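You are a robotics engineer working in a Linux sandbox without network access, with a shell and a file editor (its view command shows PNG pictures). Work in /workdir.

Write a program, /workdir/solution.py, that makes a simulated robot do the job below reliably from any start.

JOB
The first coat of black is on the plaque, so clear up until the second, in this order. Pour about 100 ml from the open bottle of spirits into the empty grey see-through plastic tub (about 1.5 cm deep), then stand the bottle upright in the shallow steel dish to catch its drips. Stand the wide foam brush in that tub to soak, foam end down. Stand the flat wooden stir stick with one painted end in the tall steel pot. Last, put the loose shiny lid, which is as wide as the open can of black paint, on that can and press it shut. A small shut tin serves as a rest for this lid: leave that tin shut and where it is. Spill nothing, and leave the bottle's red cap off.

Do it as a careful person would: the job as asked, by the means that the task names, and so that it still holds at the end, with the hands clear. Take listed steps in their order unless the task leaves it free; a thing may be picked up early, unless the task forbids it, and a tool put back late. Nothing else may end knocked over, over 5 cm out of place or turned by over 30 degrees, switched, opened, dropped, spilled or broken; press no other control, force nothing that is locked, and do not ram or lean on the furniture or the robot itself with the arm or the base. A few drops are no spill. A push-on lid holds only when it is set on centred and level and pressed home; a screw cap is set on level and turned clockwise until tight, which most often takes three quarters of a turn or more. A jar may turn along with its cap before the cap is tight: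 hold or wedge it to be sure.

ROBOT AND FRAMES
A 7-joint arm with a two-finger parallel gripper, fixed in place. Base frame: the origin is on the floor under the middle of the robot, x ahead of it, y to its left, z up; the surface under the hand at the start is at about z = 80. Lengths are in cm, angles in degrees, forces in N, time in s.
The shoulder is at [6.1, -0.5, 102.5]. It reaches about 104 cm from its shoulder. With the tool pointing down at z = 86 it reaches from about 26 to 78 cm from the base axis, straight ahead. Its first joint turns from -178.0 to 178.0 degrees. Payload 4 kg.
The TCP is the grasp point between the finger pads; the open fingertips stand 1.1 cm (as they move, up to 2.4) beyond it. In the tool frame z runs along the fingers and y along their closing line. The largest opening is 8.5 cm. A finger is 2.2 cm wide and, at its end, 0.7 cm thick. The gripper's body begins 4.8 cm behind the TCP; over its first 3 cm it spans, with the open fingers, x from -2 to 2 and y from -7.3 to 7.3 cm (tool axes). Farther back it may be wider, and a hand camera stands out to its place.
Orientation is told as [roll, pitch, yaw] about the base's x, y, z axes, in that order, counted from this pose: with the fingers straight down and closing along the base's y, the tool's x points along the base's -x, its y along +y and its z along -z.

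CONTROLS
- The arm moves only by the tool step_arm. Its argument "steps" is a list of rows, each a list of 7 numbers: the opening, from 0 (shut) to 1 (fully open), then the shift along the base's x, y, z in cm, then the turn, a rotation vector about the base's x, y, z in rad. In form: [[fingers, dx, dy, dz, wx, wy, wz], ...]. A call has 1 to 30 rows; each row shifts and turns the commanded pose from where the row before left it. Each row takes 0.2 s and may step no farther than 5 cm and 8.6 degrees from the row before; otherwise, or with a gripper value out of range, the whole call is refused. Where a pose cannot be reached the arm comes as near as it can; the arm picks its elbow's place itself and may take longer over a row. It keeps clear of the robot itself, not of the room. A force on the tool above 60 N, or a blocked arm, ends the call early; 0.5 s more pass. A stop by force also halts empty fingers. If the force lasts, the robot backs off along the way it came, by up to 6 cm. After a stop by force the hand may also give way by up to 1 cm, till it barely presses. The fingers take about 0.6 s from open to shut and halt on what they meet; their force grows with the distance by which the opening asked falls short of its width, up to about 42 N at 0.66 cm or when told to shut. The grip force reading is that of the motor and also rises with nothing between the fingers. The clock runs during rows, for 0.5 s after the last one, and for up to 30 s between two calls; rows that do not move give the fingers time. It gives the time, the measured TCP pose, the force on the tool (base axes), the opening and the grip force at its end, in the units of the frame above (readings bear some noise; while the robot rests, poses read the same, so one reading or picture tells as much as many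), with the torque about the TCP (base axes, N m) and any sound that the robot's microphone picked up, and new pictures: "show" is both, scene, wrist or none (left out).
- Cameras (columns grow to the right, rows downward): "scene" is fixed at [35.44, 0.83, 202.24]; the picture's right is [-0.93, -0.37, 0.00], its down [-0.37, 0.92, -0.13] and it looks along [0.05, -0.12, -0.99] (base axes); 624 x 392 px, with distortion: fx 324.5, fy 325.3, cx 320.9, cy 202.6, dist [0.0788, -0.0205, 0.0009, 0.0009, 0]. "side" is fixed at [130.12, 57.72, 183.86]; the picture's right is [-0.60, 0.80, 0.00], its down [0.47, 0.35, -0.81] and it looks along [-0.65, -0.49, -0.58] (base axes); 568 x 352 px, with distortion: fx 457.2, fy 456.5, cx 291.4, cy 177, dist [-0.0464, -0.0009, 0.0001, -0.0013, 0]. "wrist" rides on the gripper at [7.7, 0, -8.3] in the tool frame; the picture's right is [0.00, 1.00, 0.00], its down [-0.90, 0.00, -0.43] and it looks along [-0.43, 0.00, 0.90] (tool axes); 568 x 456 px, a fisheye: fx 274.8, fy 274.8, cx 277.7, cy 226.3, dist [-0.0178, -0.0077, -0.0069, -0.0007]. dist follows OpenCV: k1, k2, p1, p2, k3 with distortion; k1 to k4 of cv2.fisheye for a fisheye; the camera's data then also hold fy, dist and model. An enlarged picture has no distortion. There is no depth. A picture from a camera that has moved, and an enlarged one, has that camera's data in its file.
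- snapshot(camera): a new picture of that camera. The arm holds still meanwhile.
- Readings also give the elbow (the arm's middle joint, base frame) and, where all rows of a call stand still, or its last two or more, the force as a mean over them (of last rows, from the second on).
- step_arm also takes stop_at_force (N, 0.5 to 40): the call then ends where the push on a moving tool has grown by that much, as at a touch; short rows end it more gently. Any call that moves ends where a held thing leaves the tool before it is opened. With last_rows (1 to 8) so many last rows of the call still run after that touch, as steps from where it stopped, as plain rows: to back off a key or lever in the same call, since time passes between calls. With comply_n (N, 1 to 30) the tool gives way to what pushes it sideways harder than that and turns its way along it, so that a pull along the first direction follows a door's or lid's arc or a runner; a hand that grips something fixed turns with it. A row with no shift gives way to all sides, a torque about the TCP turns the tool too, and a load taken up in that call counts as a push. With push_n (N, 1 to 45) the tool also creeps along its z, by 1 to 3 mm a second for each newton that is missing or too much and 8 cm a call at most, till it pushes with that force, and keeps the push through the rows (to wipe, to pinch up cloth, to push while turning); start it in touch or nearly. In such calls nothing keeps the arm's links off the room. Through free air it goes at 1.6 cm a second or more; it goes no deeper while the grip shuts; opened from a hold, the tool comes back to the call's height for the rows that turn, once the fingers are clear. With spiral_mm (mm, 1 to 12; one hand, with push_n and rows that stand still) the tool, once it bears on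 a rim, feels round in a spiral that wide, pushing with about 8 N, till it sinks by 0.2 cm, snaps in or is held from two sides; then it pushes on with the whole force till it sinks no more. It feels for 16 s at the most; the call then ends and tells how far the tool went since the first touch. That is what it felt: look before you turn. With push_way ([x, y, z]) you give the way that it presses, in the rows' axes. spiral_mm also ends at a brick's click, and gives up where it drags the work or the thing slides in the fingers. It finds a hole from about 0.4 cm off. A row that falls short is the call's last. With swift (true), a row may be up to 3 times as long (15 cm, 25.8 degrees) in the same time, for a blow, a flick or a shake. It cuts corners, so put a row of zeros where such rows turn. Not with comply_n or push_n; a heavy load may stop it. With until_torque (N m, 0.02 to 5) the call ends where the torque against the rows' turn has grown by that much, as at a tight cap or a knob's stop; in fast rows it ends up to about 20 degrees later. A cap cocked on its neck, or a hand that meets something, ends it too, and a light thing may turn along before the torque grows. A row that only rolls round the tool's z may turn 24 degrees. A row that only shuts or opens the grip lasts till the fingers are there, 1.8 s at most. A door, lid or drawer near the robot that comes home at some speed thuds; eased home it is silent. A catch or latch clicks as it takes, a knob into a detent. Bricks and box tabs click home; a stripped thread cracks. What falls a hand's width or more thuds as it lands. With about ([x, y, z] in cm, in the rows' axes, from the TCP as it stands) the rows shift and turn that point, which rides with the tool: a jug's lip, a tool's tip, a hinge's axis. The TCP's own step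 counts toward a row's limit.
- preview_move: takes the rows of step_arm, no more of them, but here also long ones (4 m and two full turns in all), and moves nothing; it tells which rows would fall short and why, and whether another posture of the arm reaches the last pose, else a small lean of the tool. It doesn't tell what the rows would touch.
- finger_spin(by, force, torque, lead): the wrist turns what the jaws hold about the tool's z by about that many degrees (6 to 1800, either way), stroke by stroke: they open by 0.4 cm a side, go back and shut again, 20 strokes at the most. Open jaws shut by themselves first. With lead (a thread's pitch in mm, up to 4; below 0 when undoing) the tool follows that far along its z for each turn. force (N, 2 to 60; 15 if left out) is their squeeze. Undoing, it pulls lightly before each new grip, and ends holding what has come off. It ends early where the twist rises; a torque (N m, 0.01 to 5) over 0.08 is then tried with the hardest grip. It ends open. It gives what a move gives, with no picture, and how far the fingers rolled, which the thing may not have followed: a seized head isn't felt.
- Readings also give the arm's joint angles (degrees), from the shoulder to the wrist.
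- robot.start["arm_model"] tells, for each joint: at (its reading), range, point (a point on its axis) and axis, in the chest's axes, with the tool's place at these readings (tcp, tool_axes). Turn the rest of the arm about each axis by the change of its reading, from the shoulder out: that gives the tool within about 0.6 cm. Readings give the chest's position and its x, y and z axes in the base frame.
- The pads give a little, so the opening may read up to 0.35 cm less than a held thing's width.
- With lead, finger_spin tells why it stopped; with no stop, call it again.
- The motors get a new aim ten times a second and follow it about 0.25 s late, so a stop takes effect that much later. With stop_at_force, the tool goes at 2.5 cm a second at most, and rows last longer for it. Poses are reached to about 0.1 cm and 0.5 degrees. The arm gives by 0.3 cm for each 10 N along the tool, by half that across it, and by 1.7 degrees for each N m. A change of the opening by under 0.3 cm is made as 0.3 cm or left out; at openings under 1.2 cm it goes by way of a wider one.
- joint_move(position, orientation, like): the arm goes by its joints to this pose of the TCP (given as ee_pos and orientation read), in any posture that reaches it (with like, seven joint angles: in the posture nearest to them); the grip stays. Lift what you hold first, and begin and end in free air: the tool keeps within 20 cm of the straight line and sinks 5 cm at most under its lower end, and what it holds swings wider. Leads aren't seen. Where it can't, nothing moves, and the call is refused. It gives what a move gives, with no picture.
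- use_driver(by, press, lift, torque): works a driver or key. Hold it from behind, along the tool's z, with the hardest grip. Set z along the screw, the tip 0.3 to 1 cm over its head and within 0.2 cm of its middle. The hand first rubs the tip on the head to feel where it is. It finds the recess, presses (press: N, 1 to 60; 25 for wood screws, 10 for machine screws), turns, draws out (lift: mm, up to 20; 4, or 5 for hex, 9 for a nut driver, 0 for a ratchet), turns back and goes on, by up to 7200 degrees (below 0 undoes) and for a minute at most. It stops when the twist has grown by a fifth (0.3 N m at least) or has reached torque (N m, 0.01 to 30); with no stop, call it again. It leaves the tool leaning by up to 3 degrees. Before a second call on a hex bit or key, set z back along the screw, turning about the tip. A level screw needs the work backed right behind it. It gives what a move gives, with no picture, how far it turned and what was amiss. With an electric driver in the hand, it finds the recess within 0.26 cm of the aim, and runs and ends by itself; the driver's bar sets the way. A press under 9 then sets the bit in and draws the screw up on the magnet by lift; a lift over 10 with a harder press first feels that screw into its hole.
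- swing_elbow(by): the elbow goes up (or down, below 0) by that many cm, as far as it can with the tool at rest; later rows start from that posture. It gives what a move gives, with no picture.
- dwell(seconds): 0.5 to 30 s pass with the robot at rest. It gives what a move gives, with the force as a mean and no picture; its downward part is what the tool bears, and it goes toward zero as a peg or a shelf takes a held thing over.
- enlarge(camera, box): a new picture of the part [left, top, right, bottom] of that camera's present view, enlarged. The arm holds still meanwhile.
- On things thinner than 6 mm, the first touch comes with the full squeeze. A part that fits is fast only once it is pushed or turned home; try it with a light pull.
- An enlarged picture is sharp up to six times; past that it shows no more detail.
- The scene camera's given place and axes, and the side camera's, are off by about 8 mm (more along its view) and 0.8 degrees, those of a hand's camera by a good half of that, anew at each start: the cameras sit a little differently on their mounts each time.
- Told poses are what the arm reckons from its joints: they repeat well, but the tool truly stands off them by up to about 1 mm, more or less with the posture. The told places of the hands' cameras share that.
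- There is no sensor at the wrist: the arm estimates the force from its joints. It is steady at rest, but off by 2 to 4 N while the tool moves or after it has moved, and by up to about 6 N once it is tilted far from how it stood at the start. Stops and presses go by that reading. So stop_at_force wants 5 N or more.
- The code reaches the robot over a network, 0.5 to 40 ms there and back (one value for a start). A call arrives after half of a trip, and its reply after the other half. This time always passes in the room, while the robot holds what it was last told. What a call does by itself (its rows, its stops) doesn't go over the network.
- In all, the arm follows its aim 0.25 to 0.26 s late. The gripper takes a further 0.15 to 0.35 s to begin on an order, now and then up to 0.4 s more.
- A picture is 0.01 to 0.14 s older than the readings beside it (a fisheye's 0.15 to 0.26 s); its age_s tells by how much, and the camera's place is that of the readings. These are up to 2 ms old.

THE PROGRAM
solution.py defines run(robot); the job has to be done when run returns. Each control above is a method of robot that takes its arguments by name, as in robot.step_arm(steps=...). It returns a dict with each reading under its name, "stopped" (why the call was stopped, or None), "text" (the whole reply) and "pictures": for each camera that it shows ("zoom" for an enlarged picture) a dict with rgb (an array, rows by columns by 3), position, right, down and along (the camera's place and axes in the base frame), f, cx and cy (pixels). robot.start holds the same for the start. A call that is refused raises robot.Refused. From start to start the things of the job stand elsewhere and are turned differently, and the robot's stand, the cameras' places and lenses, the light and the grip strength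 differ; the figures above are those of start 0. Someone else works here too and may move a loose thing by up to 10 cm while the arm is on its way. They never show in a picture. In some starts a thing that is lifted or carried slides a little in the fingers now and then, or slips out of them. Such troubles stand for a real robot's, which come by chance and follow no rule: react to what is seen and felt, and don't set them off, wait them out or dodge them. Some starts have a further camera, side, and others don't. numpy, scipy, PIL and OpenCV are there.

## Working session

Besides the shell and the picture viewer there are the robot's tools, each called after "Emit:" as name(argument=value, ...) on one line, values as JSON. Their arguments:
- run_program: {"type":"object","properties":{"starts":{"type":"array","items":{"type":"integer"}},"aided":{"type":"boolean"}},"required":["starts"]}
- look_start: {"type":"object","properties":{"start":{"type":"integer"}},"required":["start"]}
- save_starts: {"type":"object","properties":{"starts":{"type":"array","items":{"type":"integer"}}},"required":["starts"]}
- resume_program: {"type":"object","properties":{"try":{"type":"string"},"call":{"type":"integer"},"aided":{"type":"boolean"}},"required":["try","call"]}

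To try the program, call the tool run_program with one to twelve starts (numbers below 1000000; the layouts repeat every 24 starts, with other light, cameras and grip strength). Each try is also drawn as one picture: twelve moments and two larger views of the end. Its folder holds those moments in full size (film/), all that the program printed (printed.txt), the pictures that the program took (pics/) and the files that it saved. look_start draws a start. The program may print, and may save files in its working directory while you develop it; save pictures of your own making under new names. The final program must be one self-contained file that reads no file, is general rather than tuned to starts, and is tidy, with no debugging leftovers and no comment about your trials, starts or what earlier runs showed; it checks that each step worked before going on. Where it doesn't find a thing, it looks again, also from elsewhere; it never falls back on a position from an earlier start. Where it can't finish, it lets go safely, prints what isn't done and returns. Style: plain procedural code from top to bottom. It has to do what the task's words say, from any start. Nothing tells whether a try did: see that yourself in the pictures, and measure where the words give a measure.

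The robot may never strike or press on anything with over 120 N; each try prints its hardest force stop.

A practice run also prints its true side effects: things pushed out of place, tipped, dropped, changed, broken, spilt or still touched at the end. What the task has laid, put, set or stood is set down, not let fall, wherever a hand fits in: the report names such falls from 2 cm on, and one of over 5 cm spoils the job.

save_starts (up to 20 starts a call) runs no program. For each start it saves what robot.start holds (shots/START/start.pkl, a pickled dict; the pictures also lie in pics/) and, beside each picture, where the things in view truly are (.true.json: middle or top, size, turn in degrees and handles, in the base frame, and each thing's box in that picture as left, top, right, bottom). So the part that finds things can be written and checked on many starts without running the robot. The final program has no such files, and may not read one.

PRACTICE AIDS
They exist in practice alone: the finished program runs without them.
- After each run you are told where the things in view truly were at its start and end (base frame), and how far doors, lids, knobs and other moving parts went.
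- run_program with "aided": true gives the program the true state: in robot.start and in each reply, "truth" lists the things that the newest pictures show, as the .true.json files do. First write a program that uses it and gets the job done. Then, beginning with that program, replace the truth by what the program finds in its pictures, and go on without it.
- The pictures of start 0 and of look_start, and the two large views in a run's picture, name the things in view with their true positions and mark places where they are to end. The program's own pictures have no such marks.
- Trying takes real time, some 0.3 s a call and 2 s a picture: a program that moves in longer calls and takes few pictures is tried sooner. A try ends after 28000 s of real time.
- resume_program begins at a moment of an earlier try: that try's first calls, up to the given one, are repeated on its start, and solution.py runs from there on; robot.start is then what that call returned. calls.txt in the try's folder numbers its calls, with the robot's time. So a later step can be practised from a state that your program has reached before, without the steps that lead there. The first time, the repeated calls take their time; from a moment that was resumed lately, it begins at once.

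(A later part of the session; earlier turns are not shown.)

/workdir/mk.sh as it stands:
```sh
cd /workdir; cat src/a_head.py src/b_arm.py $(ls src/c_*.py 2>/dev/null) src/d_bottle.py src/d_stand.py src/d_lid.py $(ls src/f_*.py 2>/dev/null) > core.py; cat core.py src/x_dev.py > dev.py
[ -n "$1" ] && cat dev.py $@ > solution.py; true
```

```bash
cd /workdir; cat > sum3.sh <<'E'
for d in "$@"; do echo "$d $(grep -c 'NO SIDE' $d/out.txt): $(grep -E "^(Trying|Not done|Trace|poured|lowered|All done|plan carry)" $d/out.txt | sed 's/\([0-9]\.[0-9][0-9]\)[0-9]*/\1/g; s/Trying to //; s/; the commanded.*//; s/a move ended early (stopped in//; s/^plan carry it back.*/BACK/' | cut -c1-110 | tr '\n' '|')"; done
E
sh sum3.sh runs/041*
```

```text
runs/041_start167 1: poured 92 fill 253 line 1.90|stand the brush in the tub:  row 6: the held thing left the tool|BACK|lowered brush 0.5|BACK|lowered stick 0.48|All done.|
runs/041_start183 1: poured 90 fill 313 line 1.69|BACK|lowered brush 0.45|lowered stick 0.35|All done.|
runs/041_start187 1: poured 92 fill 299 line 1.82|lowered brush 0.51|lowered stick 0.39|All done.|
runs/041_start191 1: poured 91 fill 285 line 2.04|stand the brush in the tub:  row 8: the held thing left the tool|BACK|lowered brush 0.34|stand the stick in the pot:  row 6: the held thing left the tool|stand the stick in the pot: the fingers missed the stick.|BACK|lowered stick 0.39|All done.|
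runs/041_start192 1: poured 95 fill 310 line 1.92|lowered brush 0.27|lowered stick 0.31|All done.|
runs/041_start194 1: poured 89 fill 321 line 1.66|poured 99 fill 317 line 1.82|BACK|lowered brush 0.38|lowered stick 0.37|All done.|
runs/041_start195 1: poured 90 fill 283 line 1.81|lowered brush 0.49|lowered stick 0.48|All done.|
runs/041_start196 1: BACK|poured 91 fill 283 line 1.73|lowered brush 0.51|lowered stick 0.39|All done.|
runs/041_start197 1: poured 91 fill 249 line 1.93|lowered brush 0.33|lowered stick 0.4|All done.|
runs/041_start198 1: poured 90 fill 319 line 1.73|lowered brush 0.48|stand the stick in the pot:  row 7: the held thing left the tool|lowered stick 0.32|All done.|
runs/041_start199 1: poured 91 fill 294 line 1.77|BACK|lowered brush 0.43|BACK|lowered stick 0.42|All done.|
runs/041_start200 1: poured 90 fill 359 line 1.59|poured 98 fill 350 line 1.84|lowered brush 0.42|lowered stick 0.43|All done.|
```

```bash
cd /workdir && sh fin.sh && cp final.py solution.py && wc -l solution.py && python3 -m py_compile solution.py && grep -n -i "truth\|DEV\|open(\|pickle\|imwrite\|debug" solution.py | head; ls runs | tail -5
```

```text
unused []
2091 lines; long: []
2091 solution.py
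041_start196
041_start197
041_start198
041_start199
041_start200
```

```bash
cd /workdir && sed -n 1,420p solution.py
```

```text
"""Clear up the painting bench: pour spirits, put away bottle, brush and stick, shut the can.

Lengths are in cm and angles in degrees, in the robot's base frame. A pose is (position, axes).
"""
import warnings
from contextlib import suppress
from functools import partial
from itertools import product

import cv2
import numpy as np
from scipy import ndimage, optimize
from scipy.sparse import csgraph
from scipy.spatial.transform import Rotation

TABLE = 80.0
UP = np.array([0.0, 0.0, 1.0])
TOOL_DOWN = np.diag([-1.0, 1.0, -1.0])
WRIST_BACK = 31.0   # from the TCP to the wrist's middle

# Radius and height of the room that each round thing takes up.
BULK = {"bottle": (3.9, 24.3), "tub": (5.0, 9.5), "dish": (7.5, 4.1), "pot": (4.0, 10.5),
        "can": (5.6, 10.9), "lid": (5.3, 8.2), "tin": (3.6, 7.5), "cap": (1.8, 2.2)}
# The robot's own column and the pole of its stand: x, y, radius, top.
STAND = [(6.0, 0.0, 6.5, 109.0), (-4.6, 17.0, 4.0, 250.0)]

arm = {}      # the robot, its model, its latest readings and its commanded pose
things = {}   # where each thing was last seen
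in_way = {}   # further upright cylinders (x, y, radius, top) to keep clear of


class Trouble(Exception):
    """A step cannot go on as planned."""


class NoWay(Trouble):
    """The arm has no clear way to do something."""


# ---------------------------------------------------------------- geometry

def unit(vector):
    return np.asarray(vector, float) / np.linalg.norm(vector)


def units(vectors):
    return vectors / (np.linalg.norm(vectors, axis=-1, keepdims=True) + 1e-9)


def level(heading):
    """The level unit vector with this heading."""
    return np.array([np.cos(np.radians(heading)), np.sin(np.radians(heading)), 0.0])


def heading_of(vector):
    return float(np.degrees(np.arctan2(vector[1], vector[0])))


def wrapped(angle):
    return (angle + 180.0) % 360.0 - 180.0


def point(place, height):
    """The point at this height over the table."""
    return np.array([place[0], place[1], TABLE + height])


def apart(a, b):
    """The level distance between two places."""
    return float(np.hypot(a[0] - b[0], a[1] - b[1]))


def turn(axis, angle):
    return cv2.Rodrigues(unit(axis) * np.radians(angle))[0]


def turn_between(axes, goal):
    """The rotation vector (rad) that takes one set of axes to another."""
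    return cv2.Rodrigues(goal @ axes.T)[0].ravel()


def aimed(heading, dip, roll=0.0):
    """Tool axes that point along a heading and dip below level; at roll 0 the camera is on top."""
    ahead, d = level(heading), np.radians(dip)
    z = ahead * np.cos(d) - UP * np.sin(d)
    x = ahead * np.sin(d) + UP * np.cos(d)
    return np.column_stack([x, np.cross(z, x), z]) @ turn(UP, roll)


def shifted(pose, shift):
    return pose[0] + shift, pose[1]


def backed(pose, distance):
    return shifted(pose, -distance * pose[1][:, 2])


def bearing(place):
    """The heading from the shoulder to a place."""
    return heading_of(np.asarray(place[:2]) - arm["shoulder"][:2])


def line(start, end, cm=4.0, degrees=10.0):
    """Poses along the straight way to the end, without the start."""
    shift, spin = end[0] - start[0], turn_between(start[1], end[1])
    count = int(max(np.linalg.norm(shift) / cm, np.degrees(np.linalg.norm(spin)) / degrees)) + 1
    return [(start[0] + shift * f, cv2.Rodrigues(spin * f)[0] @ start[1])
            for f in np.arange(1, count + 1) / count]


def arc(start, end):
    """Poses on which the wrist goes round the robot's column to the end, without the start."""
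    wrists = [backed(pose, WRIST_BACK)[0] - arm["shoulder"] for pose in (start, end)]
    swing = wrapped(heading_of(wrists[1]) - heading_of(wrists[0]))
    unswing = turn(UP, -swing)
    goal = unswing @ wrists[1]
    spin = turn_between(start[1], unswing @ end[1])
    count = int(max(np.linalg.norm(goal - wrists[0]) / 4, abs(swing) / 6,
                    np.degrees(np.linalg.norm(spin)) / 10)) + 1
    poses = []
    for f in np.arange(1, count + 1) / count:
        about = turn(UP, swing * f)
        axes = about @ cv2.Rodrigues(spin * f)[0] @ start[1]
        tcp = arm["shoulder"] + about @ (wrists[0] + (goal - wrists[0]) * f) + WRIST_BACK * axes[:, 2]
        tcp[2] = start[0][2] + (end[0][2] - start[0][2]) * f
        poses.append((tcp, axes))
    return poses


# ---------------------------------------------------------------- the arm's model and route planning

# Balls (x, y, z, radius) that cover the hand and its camera, in the tool frame.
HAND = np.array([(0, 4.4, -6.5, 1.9), (0, -4.4, -6.5, 1.9), (0, 0, -8.8, 4.0), (0, 0, -13, 4.2),
                 (7.8, 0, -9.5, 2.4), (4.8, 2.6, -15.5, 2.7), (4.8, -2.6, -15.5, 2.7),
                 (0, 0, -18, 4.6), (0, 0, -22.5, 4.6), (0, 0, -27, 4.6), (0, 0, -31, 5.6)], float)
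OPEN_FINGERS = np.array([(0, side * y, z, r) for side in (-1, 1)
                         for y, z, r in ((4.9, 0, 1.3), (5.6, -3.5, 1.7), (5.7, -7.5, 1.7))], float)
SHUT_FINGERS = np.array([(0, 0, 0.6, 1.8), (0, 1.8, -2.8, 1.8), (0, -1.8, -2.8, 1.8)], float)
MOST_BALLS = 13
RAISED = np.array([0, 0, 0, 65, 0, 0, 0.0])   # shoulder and elbow angles that hold the wrist high


def chain(joints, model=None):
    """For rows of joint angles: the TCPs, the tool axes, and a point and the axis of each joint."""
    model = model or arm["model"]
    axes, origin = np.tile(np.eye(3), (len(joints), 1, 1)), np.zeros((len(joints), 3))
    points, hinges = [], []
    for hinge, at, angle in zip(model["axis"], model["point"], np.radians(joints).T):
        points.append(axes @ at + origin)
        hinges.append(axes @ hinge)
        cross = np.cross(np.eye(3), hinge)
        local = (np.eye(3) + np.sin(angle)[:, None, None] * cross
                 + (1 - np.cos(angle))[:, None, None] * (cross @ cross))
        axes = axes @ local
        origin = points[-1] - axes @ at
    return axes @ model["tcp"] + origin, axes @ model["tool"], np.stack(points, 1), np.stack(hinges, 1)


def load_model(start):
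    """Restate the given arm model in the base frame, with all joints at zero."""
    given, chest = start["arm_model"], np.array(start["chest position"])
    model = {"axis": [unit(a) for a in given["axis"]], "point": np.array(given["point"]) + chest,
             "tcp": np.array(given["tcp"]) + chest,
             "tool": Rotation.from_matrix(np.array(given["tool_axes"]).T).as_matrix()}
    tcp, tool, points, hinges = (part[0] for part in chain(-np.array([given["at"]]), model))
    arm["model"] = {"axis": hinges, "point": points, "tcp": tcp, "tool": tool}
    arm["range"] = np.array(given["range"], float)
    arm["shoulder"] = np.array([points[0, 0], points[0, 1], points[1, 2]])


def settle(joints, tcps, tools, rounds):
    """Move the joints to the poses by the least turns, as the arm does; also gives the miss in cm."""
    for _ in range(rounds):
        tcp, tool, points, hinges = chain(joints)
        twist = 0.5 * np.cross(tool, tools, axis=1).sum(2)
        miss = np.concatenate([(tcps - tcp) / 30, twist], 1)
        rates = np.concatenate([np.cross(hinges, tcp[:, None] - points) / 30, hinges], 2)
        weights = np.linalg.solve(rates.transpose(0, 2, 1) @ rates + 1e-3 * np.eye(6), miss[..., None])
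        joints = joints + np.degrees(np.clip((rates @ weights)[..., 0], -0.5, 0.5))
    return joints, 30 * np.linalg.norm(miss, axis=1)


def postures(pose):
    """The two elbow-up postures for a pose, one for each bend of the wrist."""
    points = arm["model"]["point"]
    upper, fore = points[3, 2] - points[1, 2], points[5, 2] - points[3, 2]
    wrist = backed(pose, WRIST_BACK)[0] - arm["shoulder"]
    reach = np.clip(np.linalg.norm(wrist), upper - fore + 1, upper + fore - 1)
    elbow = np.arccos((reach ** 2 - upper ** 2 - fore ** 2) / (2 * upper * fore))
    lean = (np.arctan2(np.hypot(*wrist[:2]), wrist[2])
            - np.arctan2(fore * np.sin(elbow), upper + fore * np.cos(elbow)))
    first = [heading_of(wrist), np.degrees(lean), 0.0, np.degrees(elbow)]
    rest = (turn(UP, first[0]) @ turn([0, 1, 0], first[1] + first[3])).T @ pose[1] @ arm["model"]["tool"].T
    a, b, c = euler(rest, "ZYZ")
    return [np.array(first + [-a, b, -c]), np.array(first + [wrapped(180 - a), -b, wrapped(180 - c)])]


def euler(matrix, order):
    with warnings.catch_warnings():
        warnings.simplefilter("ignore")
        return Rotation.from_matrix(matrix).as_euler(order, degrees=True)


def obstacles():
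    """The names and the cylinders (x, y, radius, top) of all that stands about."""
    found = [("table", (0.0, 0.0, 500.0, TABLE))] + [("stand", part) for part in STAND]
    found += [(name, (*things[name][:2], radius, TABLE + height))
              for name, (radius, height) in BULK.items() if name in things]
    found += [(name, part) for name, parts in in_way.items() for part in parts]
    return [name for name, _ in found], np.array([part for _, part in found], float)


def leg(poses, balls, touching=()):
    """A part of a route: its poses, the balls of the fingers and their load, and what may be touched."""
    padding = np.tile([0.0, 0.0, 0.0, -99.0], (MOST_BALLS - len(balls), 1))
    return {"poses": poses, "balls": np.vstack([HAND, balls, padding]), "touching": touching}


def clearances(joints, balls, counted, cylinders):
    """For rows of joint angles: the room left to the obstacles that count, and the arm's height over the table."""
    tcp, tool, points, _ = chain(joints)
    links = [points[:, 3] + f * (points[:, 5] - points[:, 3]) for f in (0.0, 0.2, 0.4, 0.6, 0.8)]
    links.append(0.7 * points[:, 3] + 0.3 * points[:, 1])
    centres = np.concatenate([tcp[:, None] + balls[..., :3] @ tool.transpose(0, 2, 1), np.stack(links, 1)], 1)
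    radii = np.concatenate([balls[..., 3], np.tile([7.5, 6.5, 5.5, 5.5, 5.5, 6.5], (len(joints), 1))], 1)
    aside = np.hypot(centres[..., :1] - cylinders[:, 0], centres[..., 1:2] - cylinders[:, 1]) - cylinders[:, 2]
    above = centres[..., 2:] - cylinders[:, 3]
    room = (np.hypot(np.maximum(aside, 0), np.maximum(above, 0)) - radii[..., None]).min(1)
    height = centres[..., 2] - radii - TABLE
    height[:, len(HAND):len(HAND) + MOST_BALLS] = 99.0
    return np.where(counted, room, 99.0).min(1), height.min(1)


def rehearse(starts, routes):
    """Follow each route from its posture in the model. Gives the last postures and a cost for each."""
    names, cylinders = obstacles()
    steps = []
    for route in routes:
        steps.append([])
        for part in route:
            counted = [name not in part["touching"] for name in names]
            steps[-1] += [(*pose, part["balls"], counted) for pose in part["poses"]]
    joints = np.array(starts, float)
    room, height, slack = (np.full(len(routes), 99.0) for _ in range(3))
    jump, miss, turning = (np.zeros(len(routes)) for _ in range(3))
    for index in range(max(map(len, steps))):
        on = np.array([k for k, route in enumerate(steps) if index < len(route)])
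        tcps, tools, balls, counted = (np.array(part) for part in zip(*(steps[k][index] for k in on)))
        moved, missed = settle(joints[on], tcps, tools, 4)
        change = np.abs(moved - joints[on]).max(1)
        free = np.minimum(moved - arm["range"][:, 0], arm["range"][:, 1] - moved) * [1, 1, 1, 1.5, 0.7, 1, 0.7]
        near, low = clearances(moved, balls, counted, cylinders)
        joints[on] = moved
        room[on], height[on] = np.minimum(room[on], near), np.minimum(height[on], low)
        slack[on] = np.minimum(slack[on], np.minimum(free.min(1), moved[:, 3] - 12))
        jump[on], miss[on] = np.maximum(jump[on], change), np.maximum(miss[on], missed)
        turning[on] += change
    cost = (8 * np.exp(-room / 1.5) + 2 * np.exp(-height / 1.5) + 8 * np.exp(-slack.clip(0) / 6)
            + (jump / 25) ** 2 + turning / 400)
    cost[(room < 0.3) | (height < 0.3) | (slack < 2) | (miss > 0.3) | (jump > 50)] = np.inf
    return joints, cost


def plan(stages, what, held=None, anew=False, beam=12):
    """Choose the option of the first stage from which all stages go best.

    A stage takes the pose where it begins and what is held there. It gives options, each with its
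    "legs", perhaps a "cost" and what is "held" after it. With anew, the arm is free to take the
    first pose in any posture.
    """
    states = [{"cost": 0.0, "joints": arm["joints"], "pose": arm["aim"], "held": held, "first": None}]
    for number, stage in enumerate(stages):
        trials = [(state, dict(option, index=index, start=state["pose"]), state["joints"]) for state in states
                  for index, option in enumerate(stage(state["pose"], state["held"]))]
        if anew and number == 0:
            trials = [(state, option, joints) for state, option, _ in trials
                      for joints in postures(option["legs"][0]["poses"][0])]
        if not trials:
            raise NoWay(f"no way to {what}")
        ends, costs = rehearse([trial[2] for trial in trials], [trial[1]["legs"] for trial in trials])
        costs += [np.abs(joints - state["joints"]).sum() / 600 for state, _, joints in trials]
        states = [{"cost": state["cost"] + option.get("cost", 0.0) + cost, "joints": end,
                   "pose": option["legs"][-1]["poses"][-1], "held": option.get("held", state["held"]),
                   "first": state["first"] or dict(option, posture=joints)}
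                  for (state, option, joints), end, cost in zip(trials, ends, costs) if np.isfinite(cost)]
        states = sorted(states, key=lambda state: state["cost"])[:beam]
        if not states:
            raise NoWay(f"no clear way to {what}")
    return dict(states[0]["first"], total=states[0]["cost"])


# ---------------------------------------------------------------- moving

def noted(reply):
    """Keep the readings of a reply."""
    arm["reply"] = reply
    arm["joints"] = np.array(reply["joint angles"], float)
    arm["pose"] = (np.array(reply["ee_pos"], float),
                   Rotation.from_euler("xyz", reply["orientation"], degrees=True).as_matrix() @ TOOL_DOWN)
    return reply


def off_aim():
    """Whether the tool stands clearly off its commanded pose."""
    return (np.linalg.norm(arm["pose"][0] - arm["aim"][0]) > 0.8
            or np.linalg.norm(turn_between(arm["pose"][1], arm["aim"][1])) > np.radians(3))


def move(poses, cm=3.5, degrees=7.0, **options):
    """Go through the poses. Gives True if a touch that was asked for ended the move."""
    marks = [arm["aim"]]
    for pose in poses:
        marks += line(marks[-1], pose, cm, degrees)
    for first in range(0, len(marks) - 1, 30):
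        part = marks[first:first + 31]
        rows = [[arm["opening"], *(b[0] - a[0]).tolist(), *turn_between(a[1], b[1]).tolist()]
                for a, b in zip(part, part[1:])]
        reply = noted(arm["robot"].step_arm(steps=rows, **options))
        arm["aim"] = part[-1]
        if reply["stopped"] or off_aim():
            arm["aim"] = arm["pose"]
            if reply["stopped"] and "stop_at_force" in options:
                return True
            raise Trouble(f"a move ended early ({reply['stopped'] or 'out of reach'})")
    return False


def go_to(pose):
    """Go to a pose in free air, then take out what the arm stands off it."""
    move([pose], cm=1.5)
    arm["aim"] = arm["pose"]
    move([pose])


def ease_off(shift):
    """Leave a touch by a short shift, and count from where the arm then stands."""
    rows = [[arm["opening"], *(shift / 2).tolist(), 0.0, 0.0, 0.0]] * 2
    noted(arm["robot"].step_arm(steps=rows))
    arm["aim"] = arm["pose"]


def lower(pose, beyond, force=5.0):
    """Go down to a pose and a little beyond, till something is touched. Gives how far above it that was."""
    for _ in range(3):
        before = arm["aim"][0][2]
        touched = move([shifted(pose, -beyond * UP)], cm=0.5 if before > pose[0][2] + 2 else 0.2, stop_at_force=force)
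        if not touched or arm["aim"][0][2] < pose[0][2] + 0.6 or arm["aim"][0][2] > before - 0.4:
            break
    return arm["pose"][0][2] - pose[0][2]


def follow(legs, **options):
    return move([pose for part in legs for pose in part["poses"]], **options)


def set_fingers(gap, rows=4):
    """Ask for this gap (cm) and give the gap that the fingers reach."""
    arm["opening"] = float(np.clip(gap / 8.5, 0.0, 1.0))
    return noted(arm["robot"].step_arm(steps=[[arm["opening"]] + [0.0] * 6] * rows))["finger_gap"]


def posture_route(goal, balls):
    """The postures by which the arm best gets to the goal: directly, raised on the way, or by detours."""
    ends, (cylinders, balls) = np.array([arm["joints"], goal]), (obstacles()[1], leg([], balls)["balls"])

    def freedom(path):
        return clearances(path, np.tile(balls, (len(path), 1, 1)), True, cylinders)[0]

    tcp, tool, _, _ = chain(ends)
    marks = [ends]
    for rise in (5, 10, 15, 20):
        marks.append(settle(marks[-1], tcp + rise * UP, tool, 4)[0])
    marks = np.vstack(marks[::2]).clip(*(arm["range"] + [2, -2]).T)
    marks[:2] = ends
    raising = (RAISED - marks) * [0, 1, 0, 1, 0, 0, 0]
    marks = np.vstack([marks, marks + 0.4 * raising, (marks + raising)[:2]])
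    chance = np.random.default_rng(0)
    for _ in range(4):
        needed = np.concatenate([np.minimum(freedom(ends) - 0.2, 1.0), np.ones(len(marks) - 2)])
        costs = np.zeros((len(marks), len(marks)))
        for i, j in zip(*np.triu_indices(len(marks), 1)):
            path = np.linspace(marks[i], marks[j], int(np.abs(marks[j] - marks[i]).max() / 3) + 2)
            free = freedom(path)
            if free.min() >= min(needed[i], needed[j]):
                costs[i, j] = 8 + len(path) + 60 * np.exp(-free / 2).sum()
        before = csgraph.dijkstra(costs, directed=False, indices=1, return_predecessors=True)[1]
        if before[0] >= 0:
            route = [before[0]]
            while route[-1] != 1:
                route.append(before[route[-1]])
            return marks[route]
        detours = chance.normal(chance.choice(marks, 200), [25, 12, 5, 15, 30, 25, 40])
        detours = detours.clip(*(arm["range"] + [8, -8]).T)
        marks = np.vstack([marks, detours[(freedom(detours) > 4) & (detours[:, 3] > 20)][:16]])
    raise NoWay("no clear way for a change of posture")


def joint_step(joints):
    """Go by the joints to a posture nearby. Gives False if the arm refuses it."""
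    tcp, tool = (part[0] for part in chain(joints[None])[:2])
    try:
        reply = noted(arm["robot"].joint_move(position=tcp.tolist(), like=joints.tolist(),
                                              orientation=euler(tool @ TOOL_DOWN, "xyz").tolist()))
    except arm["robot"].Refused:
        return False
    arm["aim"] = tcp, tool
    if reply["stopped"] or off_aim():
        arm["aim"] = arm["pose"]
        raise Trouble(f"a change of posture ended early ({reply['stopped']})")
    return True


def travel(goal, balls=OPEN_FINGERS):
    """Go to a posture in steps short enough to keep to the planned route."""
    start = arm["joints"]
    for mark in posture_route(goal, balls):
        done, stride = 0.0, 1 / (int((np.abs(mark - start) * [1, 1, 1, 1, 1, 1, 0.4]).max() / 55) + 1)
        while done < 0.999:
            shares = [min(1.0, done + factor * stride) for factor in (1, 1.4, 0.6, 1.9, 0.3, 2.5)]
            done = next((share for share in shares if joint_step(start + share * (mark - start))), None)
```

Emit:
run_program(starts=[201,202,203,204,205,206,207,208,209,210,211,212])

```text
start 201: the program ran to its end; ended at 493 s after 332 calls; force stops 0; side effects: none; picture: runs/042_start201/film.png
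truly, at the start (base frame, cm): spirits bottle middle [60.8, -28.0, 92.1], turned -126.0 degrees; rinsing tub middle [48.1, -38.2, 84.7], turned -46.0 degrees; dish top [40.4, -2.3, 80.4], turned 102.0 degrees; wide foam brush middle [33.1, -50.4, 80.8], turned 33.0 degrees; stir stick middle [48.8, -18.8, 80.2], turned 52.0 degrees; brush pot middle [-0.4, -35.7, 85.2], turned -108.0 degrees; black enamel can middle [53.8, -52.7, 85.4], turned 109.0 degrees; black enamel can lid middle [23.3, -30.4, 87.9], turned -135.0 degrees; small enamel tin middle [23.3, -30.4, 83.5], turned -135.0 degrees; wide foam brush head middle [40.1, -45.8, 81.2]
truly, at the end (base frame, cm): spirits bottle middle [40.5, -2.4, 92.5], turned -113.0 degrees; rinsing tub middle [48.1, -38.2, 84.7], turned -47.0 degrees; dish top [40.4, -2.3, 80.4], turned 102.0 degrees; wide foam brush middle [47.6, -40.2, 92.3], turned 72.0 degrees; stir stick middle [-4.9, -37.5, 93.1], turned 22.0 degrees; brush pot middle [-0.4, -35.7, 85.2], turned -108.0 degrees; black enamel can middle [53.8, -52.7, 85.4], turned 109.0 degrees; black enamel can lid middle [53.8, -52.7, 90.8], turned -107.0 degrees; wide foam brush head middle [47.8, -39.6, 84.0]; paint can key middle [77.7, -63.8, 80.3], turned -135.0 degrees; lid middle [23.3, -30.4, 87.3], turned -135.0 degrees; small enamel tin middle [23.3, -30.4, 83.5], turned -135.0 degrees
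truly, parts that move: desk fan vanes turns from 0 (shut) to 180 (open) degrees: 0 at the start, 0 to 0 on the way, 0 at the end; desk fan speed dial turns from 0 (shut) to 120 (open) degrees: 0 at the start, 0 to 0 on the way, 0 at the end; turntable tray turns from 0 (shut) to 360 (open) degrees: -0 at the start, -0 to -0 on the way, -0 at the end
All done.

start 202: the program ran to its end; ended at 454 s after 340 calls; force stops 0; side effects: none; picture: runs/042_start202/film.png
truly, at the start (base frame, cm): spirits bottle middle [59.4, 39.5, 92.1], turned -84.0 degrees; rinsing tub middle [66.9, 20.0, 84.7], turned -85.0 degrees; dish top [25.8, 48.5, 80.4], turned -4.0 degrees; wide foam brush middle [59.4, -8.3, 80.8], turned -20.0 degrees; stir stick middle [49.3, 17.9, 80.2], turned 103.0 degrees; brush pot middle [34.8, -39.3, 85.2], turned -34.0 degrees; black enamel can middle [76.2, 0.8, 85.4], turned 80.0 degrees; lid middle [50.0, 50.0, 81.1], turned -90.0 degrees; steel parts dish middle [25.8, 48.5, 82.0], turned -4.0 degrees; black enamel can lid middle [38.0, -5.0, 87.9], turned -90.0 degrees
truly, at the end (base frame, cm): spirits bottle middle [25.9, 48.3, 92.5], turned 10.0 degrees; rinsing tub middle [66.9, 20.0, 84.7], turned -85.0 degrees; wide foam brush middle [68.3, 22.1, 92.2], turned -119.0 degrees; stir stick middle [39.4, -37.7, 93.1], turned -160.0 degrees; brush pot middle [34.8, -39.3, 85.2], turned -34.0 degrees; black enamel can middle [76.2, 0.8, 85.4], turned 80.0 degrees; black enamel can lid middle [76.2, 0.8, 90.8], turned -106.0 degrees; wide foam brush head middle [67.6, 21.0, 84.0]; paint can key middle [100.0, 9.8, 80.3], turned -90.0 degrees; lid middle [38.0, -5.0, 87.3], turned -90.0 degrees
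truly, parts that move: turntable tray turns from 0 (shut) to 360 (open) degrees: -0 at the start, -0 to -0 on the way, -0 at the end
All done.

start 203: the program ran to its end; ended at 498 s after 362 calls; force stops 0; side effects: none; picture: runs/042_start203/film.png
truly, at the start (base frame, cm): spirits bottle middle [63.9, -15.2, 92.1], turned 78.0 degrees; rinsing tub middle [50.0, -34.1, 84.7], turned -94.0 degrees; dish top [42.5, 5.6, 80.4], turned -31.0 degrees; wide foam brush middle [28.1, -44.4, 80.8], turned -169.0 degrees; stir stick middle [45.3, -19.8, 80.2], turned -135.0 degrees; brush pot middle [4.0, -31.0, 85.2], turned 35.0 degrees; black enamel can middle [57.9, -60.3, 85.4], turned 123.0 degrees; black enamel can lid middle [23.3, -30.4, 87.9], turned -135.0 degrees; small enamel tin middle [23.3, -30.4, 83.5], turned -135.0 degrees; wide foam brush head middle [19.9, -46.0, 81.1]; turntable tray middle [10.3, -72.3, 85.1], turned to -0.0 degrees (shut 0.0, open 360.0)
truly, at the end (base frame, cm): spirits bottle middle [42.8, 5.2, 92.5], turned 85.0 degrees; rinsing tub middle [50.0, -34.1, 84.7], turned -94.0 degrees; wide foam brush middle [53.6, -31.7, 89.9], turned -145.0 degrees; stir stick middle [8.0, -33.8, 93.1], turned 145.0 degrees; brush pot middle [4.0, -31.0, 85.2], turned 35.0 degrees; black enamel can middle [58.0, -60.4, 85.4], turned 123.0 degrees; black enamel can lid middle [58.0, -60.4, 90.8], turned -37.0 degrees; paint can key middle [77.7, -63.7, 80.3], turned -135.0 degrees; wide foam brush head middle [49.4, -34.7, 83.3]
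truly, parts that move: turntable tray turns from 0 (shut) to 360 (open) degrees: -0 at the start, -0 to -0 on the way, -0 at the end; desk fan speed dial turns from 0 (shut) to 120 (open) degrees: 0 at the start, 0 to 0 on the way, 0 at the end; middle table drawer slides from 0 (shut) to 320 (open) mm: 0 at the start, 0 to 0 on the way, 0 at the end
Trying to stand the stick in the pot: the fingers missed the stick.
All done.

start 204: the program ran to its end; ended at 625 s after 417 calls; force stops 0; side effects: none; picture: runs/042_start204/film.png
truly, at the start (base frame, cm): spirits bottle middle [61.4, -10.9, 92.1], turned -81.0 degrees; rinsing tub middle [61.7, -39.1, 84.7], turned 134.0 degrees; dish top [32.9, -15.3, 80.4], turned -63.0 degrees; wide foam brush middle [25.9, -51.0, 80.8], turned -174.0 degrees; stir stick middle [46.0, -29.8, 80.2], turned 64.0 degrees; brush pot middle [2.3, -61.1, 85.2], turned -85.0 degrees; black enamel can middle [60.1, -62.9, 85.4], turned -88.0 degrees; black enamel can lid middle [23.3, -37.5, 87.9], turned -135.0 degrees; small enamel tin middle [23.3, -37.5, 83.5], turned -135.0 degrees; wide foam brush head middle [17.6, -51.9, 81.1]; steel parts dish middle [32.9, -15.3, 82.0], turned -63.0 degrees
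truly, at the end (base frame, cm): spirits bottle middle [32.8, -15.4, 92.5], turned -123.0 degrees; rinsing tub middle [61.7, -39.1, 84.7], turned 134.0 degrees; dish top [32.9, -15.3, 80.4], turned -63.0 degrees; wide foam brush middle [65.4, -36.9, 89.8], turned -148.0 degrees; stir stick middle [6.9, -62.4, 93.2], turned 164.0 degrees; brush pot middle [2.3, -61.1, 85.2], turned -85.0 degrees; black enamel can middle [60.2, -63.0, 85.4], turned -88.0 degrees; black enamel can lid middle [60.2, -63.0, 90.8], turned -146.0 degrees; wide foam brush head middle [61.0, -39.6, 83.3]; paint can key middle [77.7, -70.8, 80.3], turned -135.0 degrees
truly, parts that move: turntable tray turns from 0 (shut) to 360 (open) degrees: -0 at the start, -0 to 0.1 on the way, 0.1 at the end
Trying to stand the brush in the tub: a move ended early (stopped in row 7: the held thing left the tool; the commanded pose is now the measured one).
Trying to stand the stick in the pot: a move ended early (stopped in row 24: the held thing left the tool; the commanded pose is now the measured one).
All done.

start 205: the program ran to its end; ended at 422 s after 301 calls; force stops 0; side effects: none; picture: runs/042_start205/film.png
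truly, at the start (base frame, cm): spirits bottle middle [70.4, -11.9, 92.1], turned 44.0 degrees; rinsing tub middle [62.0, -36.7, 84.7], turned -90.0 degrees; dish top [50.1, 0.4, 80.4], turned -83.0 degrees; wide foam brush middle [42.0, -50.4, 80.8], turned -121.0 degrees; stir stick middle [48.8, -23.3, 80.2], turned -135.0 degrees; brush pot middle [16.4, -50.2, 85.2], turned 25.0 degrees; black enamel can middle [56.1, -59.0, 85.4], turned -138.0 degrees; black enamel can lid middle [26.9, -33.9, 87.9], turned -135.0 degrees; small enamel tin middle [26.9, -33.9, 83.5], turned -135.0 degrees; steel parts dish middle [50.1, 0.4, 82.0], turned -83.0 degrees
truly, at the end (base frame, cm): spirits bottle middle [50.1, 0.4, 92.5], turned 23.0 degrees; rinsing tub middle [62.0, -36.7, 84.7], turned -91.0 degrees; dish top [50.1, 0.4, 80.4], turned -83.0 degrees; wide foam brush middle [66.2, -35.8, 89.9], turned -167.0 degrees; stir stick middle [21.1, -51.6, 93.2], turned 164.0 degrees; brush pot middle [16.5, -50.2, 85.2], turned 25.0 degrees; black enamel can middle [56.2, -59.2, 85.4], turned -138.0 degrees; black enamel can lid middle [56.2, -59.2, 90.8], turned -167.0 degrees; wide foam brush head middle [61.2, -37.0, 83.3]; paint can key middle [81.2, -67.3, 80.3], turned -135.0 degrees; lid middle [26.9, -33.9, 87.3], turned -135.0 degrees; small enamel tin middle [26.9, -33.9, 83.5], turned -135.0 degrees
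truly, parts that move: turntable tray turns from 0 (shut) to 360 (open) degrees: -0 at the start, -0 to -0 on the way, -0 at the end
All done.

start 206: the program ran to its end; ended at 466 s after 336 calls; force stops 0; side effects: none; picture: runs/042_start206/film.png
truly, at the start (base frame, cm): spirits bottle middle [72.3, -20.7, 92.1], turned 38.0 degrees; rinsing tub middle [64.2, -34.2, 84.7], turned 36.0 degrees; dish top [59.9, 16.3, 80.4], turned -134.0 degrees; wide foam brush middle [38.2, -46.3, 80.8], turned 154.0 degrees; stir stick middle [51.6, -25.0, 80.2], turned -151.0 degrees; brush pot middle [11.5, -39.4, 85.2], turned 176.0 degrees; black enamel can middle [61.2, -61.1, 85.4], turned -120.0 degrees; black enamel can lid middle [26.9, -33.9, 87.9], turned -135.0 degrees; small enamel tin middle [26.9, -33.9, 83.5], turned -135.0 degrees; wide foam brush head middle [30.7, -42.7, 81.1]
truly, at the end (base frame, cm): spirits bottle middle [59.9, 16.4, 92.5], turned 73.0 degrees; rinsing tub middle [64.2, -34.2, 84.7], turned 36.0 degrees; dish top [59.9, 16.3, 80.4], turned -134.0 degrees; wide foam brush middle [67.7, -31.7, 89.8], turned -144.0 degrees; stir stick middle [15.8, -41.6, 93.1], turned 152.0 degrees; brush pot middle [11.5, -39.4, 85.2], turned 176.0 degrees; black enamel can middle [61.4, -61.4, 85.4], turned -120.0 degrees; black enamel can lid middle [61.4, -61.4, 90.8], turned -83.0 degrees; paint can key middle [81.2, -67.3, 80.3], turned -135.0 degrees; wide foam brush head middle [63.5, -34.7, 83.3]
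truly, parts that move: left table drawer slides from 0 (shut) to 320 (open) mm: 0 at the start, 0 to 0 on the way, 0 at the end; turntable tray turns from 0 (shut) to 360 (open) degrees: -0 at the start, -0 to -0 on the way, -0 at the end
All done.

start 207: the program ran to its end; ended at 590 s after 400 calls; force stops 0; side effects: none; picture: runs/042_start207/film.png
truly, at the start (base frame, cm): spirits bottle middle [82.6, -8.1, 92.1], turned 179.0 degrees; rinsing tub middle [66.5, -18.8, 84.7], turned 158.0 degrees; dish top [60.7, 18.2, 80.4], turned -46.0 degrees; wide foam brush middle [44.0, -36.7, 80.8], turned 99.0 degrees; stir stick middle [48.0, -23.1, 80.2], turned -61.0 degrees; brush pot middle [5.3, -59.0, 85.2], turned -45.0 degrees; black enamel can middle [66.5, -60.2, 85.4], turned 119.0 degrees; black enamel can lid middle [30.4, -30.4, 87.9], turned -135.0 degrees; wide foam brush head middle [42.7, -28.4, 81.1]; small enamel tin middle [30.4, -30.4, 83.5], turned -135.0 degrees
truly, at the end (base frame, cm): spirits bottle middle [60.6, 18.3, 92.5], turned -168.0 degrees; rinsing tub middle [66.5, -18.8, 84.7], turned 158.0 degrees; dish top [60.7, 18.2, 80.4], turned -46.0 degrees; wide foam brush middle [67.0, -23.0, 90.0], turned 97.0 degrees; stir stick middle [1.3, -61.7, 93.1], turned 34.0 degrees; brush pot middle [5.3, -59.0, 85.2], turned -45.0 degrees; black enamel can middle [66.6, -60.2, 85.4], turned 119.0 degrees; black enamel can lid middle [66.6, -60.2, 90.8], turned -155.0 degrees; paint can key middle [84.7, -63.8, 80.3], turned -135.0 degrees
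truly, parts that move: left table drawer slides from 0 (shut) to 320 (open) mm: 0 at the start, 0 to 0 on the way, 0 at the end; turntable tray turns from 0 (shut) to 360 (open) degrees: -0 at the start, -0 to -0 on the way, -0 at the end
Trying to stand the stick in the pot: a move ended early (stopped in row 4: the held thing left the tool; the commanded pose is now the measured one).
Trying to stand the stick in the pot: a move ended early (stopped in row 6: the held thing left the tool; the commanded pose is now the measured one).
All done.

start 208: the program ran to its end; ended at 522 s after 339 calls; force stops 0; side effects: none; picture: runs/042_start208/film.png
truly, at the start (base frame, cm): spirits bottle middle [72.6, -6.0, 92.1], turned 36.0 degrees; rinsing tub middle [59.8, -30.7, 84.7], turned -107.0 degrees; dish top [44.9, -9.8, 80.4], turned 63.0 degrees; wide foam brush middle [47.4, -42.4, 80.8], turned 125.0 degrees; stir stick middle [52.3, -19.8, 80.2], turned -135.0 degrees; brush pot middle [2.6, -38.4, 85.2], turned 179.0 degrees; black enamel can middle [63.9, -60.8, 85.4], turned -27.0 degrees; black enamel can lid middle [30.4, -30.4, 87.9], turned -135.0 degrees; small enamel tin middle [30.4, -30.4, 83.5], turned -135.0 degrees
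truly, at the end (base frame, cm): spirits bottle middle [45.1, -9.7, 92.5], turned -1.0 degrees; rinsing tub middle [59.8, -30.7, 84.7], turned -107.0 degrees; wide foam brush middle [58.6, -34.8, 89.9], turned 74.0 degrees; stir stick middle [6.0, -41.9, 93.1], turned 134.0 degrees; brush pot middle [2.6, -38.4, 85.2], turned 179.0 degrees; black enamel can middle [64.1, -61.0, 85.4], turned -27.0 degrees; black enamel can lid middle [64.1, -61.0, 90.8], turned -84.0 degrees; paint can key middle [84.8, -63.7, 80.3], turned -135.0 degrees; wide foam brush head middle [60.0, -29.9, 83.3]; half-painted plaque middle [33.8, -84.6, 82.8], turned -113.0 degrees; scrap pine board middle [35.3, -84.8, 80.9], turned -113.0 degrees
truly, parts that move: turntable tray turns from 0 (shut) to 360 (open) degrees: -0 at the start, -0 to -0 on the way, -0 at the end
All done.

start 209: the program ran to its end; ended at 470 s after 326 calls; force stops 0; side effects: none; picture: runs/042_start209/film.png
truly, at the start (base frame, cm): spirits bottle middle [68.7, -18.2, 92.1], turned -60.0 degrees; rinsing tub middle [51.6, -35.1, 84.7], turned -23.0 degrees; dish top [54.9, -1.6, 80.4], turned 131.0 degrees; wide foam brush middle [44.7, -54.4, 80.8], turned -169.0 degrees; stir stick middle [45.3, -26.9, 80.2], turned -135.0 degrees; brush pot middle [0.8, -38.7, 85.2], turned -46.0 degrees; black enamel can middle [63.4, -63.8, 85.4], turned -146.0 degrees; black enamel can lid middle [23.3, -37.5, 87.9], turned -135.0 degrees; small enamel tin middle [23.3, -37.5, 83.5], turned -135.0 degrees
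truly, at the end (base frame, cm): spirits bottle middle [54.9, -1.6, 92.5], turned -61.0 degrees; rinsing tub middle [51.6, -35.1, 84.7], turned -23.0 degrees; wide foam brush middle [55.3, -32.5, 90.3], turned -144.0 degrees; stir stick middle [4.2, -42.1, 93.1], turned 134.0 degrees; brush pot middle [0.8, -38.7, 85.2], turned -46.0 degrees; black enamel can middle [63.6, -64.0, 85.4], turned -146.0 degrees; black enamel can lid middle [63.6, -64.0, 90.8], turned -71.0 degrees; paint can key middle [77.7, -70.8, 80.3], turned -135.0 degrees; wide foam brush head middle [51.5, -35.2, 83.4]
truly, parts that move: desk fan vanes turns from 0 (shut) to 180 (open) degrees: 0 at the start, 0 to 0 on the way, 0 at the end; turntable tray turns from 0 (shut) to 360 (open) degrees: -0 at the start, -0 to -0 on the way, -0 at the end; left table drawer slides from 0 (shut) to 320 (open) mm: 0 at the start, 0 to 0 on the way, 0 at the end; middle table drawer slides from 0 (shut) to 320 (open) mm: 0 at the start, 0 to 0 on the way, 0 at the end; desk fan speed dial turns from 0 (shut) to 120 (open) degrees: 0 at the start, 0 to 0 on the way, 0 at the end
All done.

start 210: the program ran to its end; ended at 468 s after 313 calls; force stops 0; side effects: none; picture: runs/042_start210/film.png
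truly, at the start (base frame, cm): spirits bottle middle [47.7, 35.7, 92.1], turned -12.0 degrees; rinsing tub middle [55.0, 1.8, 84.7], turned 178.0 degrees; dish top [26.6, 13.1, 80.4], turned 22.0 degrees; wide foam brush middle [53.7, -24.9, 80.8], turned -114.0 degrees; stir stick middle [46.0, 13.0, 80.2], turned -90.0 degrees; brush pot middle [25.4, -27.0, 85.2], turned -156.0 degrees; black enamel can middle [72.3, -10.6, 85.4], turned 168.0 degrees; black enamel can lid middle [38.0, -10.0, 87.9], turned -90.0 degrees; small enamel tin middle [38.0, -10.0, 83.5], turned -90.0 degrees; steel parts dish middle [26.6, 13.1, 82.0], turned 22.0 degrees
truly, at the end (base frame, cm): spirits bottle middle [26.6, 13.0, 92.5], turned -50.0 degrees; rinsing tub middle [55.0, 1.8, 84.7], turned 178.0 degrees; wide foam brush middle [57.8, 5.1, 90.0], turned -128.0 degrees; stir stick middle [30.3, -26.9, 93.1], turned -179.0 degrees; brush pot middle [25.4, -27.1, 85.2], turned -156.0 degrees; black enamel can middle [72.3, -10.6, 85.4], turned 168.0 degrees; black enamel can lid middle [72.3, -10.6, 90.8], turned -65.0 degrees; wide foam brush head middle [54.7, 1.2, 83.3]; lid middle [38.0, -10.0, 87.3], turned -90.0 degrees; paint can key middle [100.0, 4.8, 80.3], turned -90.0 degrees; small enamel tin middle [38.0, -10.0, 83.5], turned -90.0 degrees; half-painted plaque middle [78.7, -46.0, 82.8], turned -68.0 degrees; scrap pine board middle [79.9, -45.1, 80.9], turned -68.0 degrees
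truly, parts that move: desk fan vanes turns from 0 (shut) to 180 (open) degrees: 0 at the start, 0 to 0 on the way, 0 at the end; turntable tray turns from 0 (shut) to 360 (open) degrees: -0 at the start, -0 to -0 on the way, -0 at the end
All done.

start 211: the program ran to its end; ended at 466 s after 340 calls; force stops 0; side effects: none; picture: runs/042_start211/film.png
truly, at the start (base frame, cm): spirits bottle middle [62.2, -21.8, 92.1], turned -142.0 degrees; rinsing tub middle [44.1, -33.6, 84.7], turned 14.0 degrees; dish top [52.8, 4.6, 80.4], turned -110.0 degrees; wide foam brush middle [22.3, -47.6, 80.8], turned -81.0 degrees; stir stick middle [45.3, -19.8, 80.2], turned -135.0 degrees; brush pot middle [1.5, -43.1, 85.2], turned 149.0 degrees; black enamel can middle [64.2, -57.4, 85.4], turned -160.0 degrees; black enamel can lid middle [23.3, -30.4, 87.9], turned -135.0 degrees; small enamel tin middle [23.3, -30.4, 83.5], turned -135.0 degrees; wide foam brush head middle [23.6, -55.9, 81.1]
truly, at the end (base frame, cm): spirits bottle middle [53.1, 4.4, 92.5], turned -129.0 degrees; rinsing tub middle [44.1, -33.6, 84.7], turned 14.0 degrees; wide foam brush middle [46.8, -32.1, 92.0], turned -149.0 degrees; stir stick middle [5.2, -46.1, 93.2], turned 140.0 degrees; brush pot middle [1.5, -43.1, 85.2], turned 149.0 degrees; black enamel can middle [64.4, -57.5, 85.4], turned -160.0 degrees; black enamel can lid middle [64.4, -57.5, 90.8], turned -158.0 degrees; paint can key middle [77.7, -63.7, 80.3], turned -135.0 degrees; wide foam brush head middle [45.0, -33.2, 83.9]
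truly, parts that move: turntable tray turns from 0 (shut) to 360 (open) degrees: -0 at the start, -0 to -0 on the way, -0 at the end; desk fan speed dial turns from 0 (shut) to 120 (open) degrees: 0 at the start, 0 to 0 on the way, 0 at the end
All done.

start 212: the program ran to its end; ended at 194 s after 81 calls; force stops 0; side effects: none; picture: runs/042_start212/film.png
truly, at the start (base frame, cm): spirits bottle middle [62.3, 20.6, 92.1], turned 177.0 degrees; rinsing tub middle [61.6, 1.1, 84.7], turned 0.0 degrees; dish top [33.9, 33.9, 80.4], turned 135.0 degrees; wide foam brush middle [56.1, -24.8, 81.8], turned -41.0 degrees; stir stick middle [52.8, 22.3, 80.2], turned 88.0 degrees; brush pot middle [30.9, -40.2, 85.2], turned 109.0 degrees; black enamel can middle [75.7, -1.9, 85.4], turned 87.0 degrees; black enamel can lid middle [38.0, -10.0, 87.9], turned -90.0 degrees; small enamel tin middle [38.0, -10.0, 83.5], turned -90.0 degrees
truly, at the end (base frame, cm): spirits bottle middle [62.3, 20.6, 92.1], turned 177.0 degrees; rinsing tub middle [61.6, 1.1, 84.7], turned 0.0 degrees; dish top [33.9, 33.9, 80.4], turned 135.0 degrees; wide foam brush middle [56.1, -24.8, 81.8], turned -41.0 degrees; stir stick middle [52.8, 22.3, 80.2], turned 88.0 degrees; brush pot middle [30.9, -40.2, 85.2], turned 109.0 degrees; black enamel can middle [75.7, -1.9, 85.4], turned 87.0 degrees
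Trying to find the things: not found: brush.
Trying to find the things: not found: brush.
Not done: find the things; pour the spirits into the tub; stand the bottle in the dish; stand the brush in the tub; stand the stick in the pot; shut the can.
```

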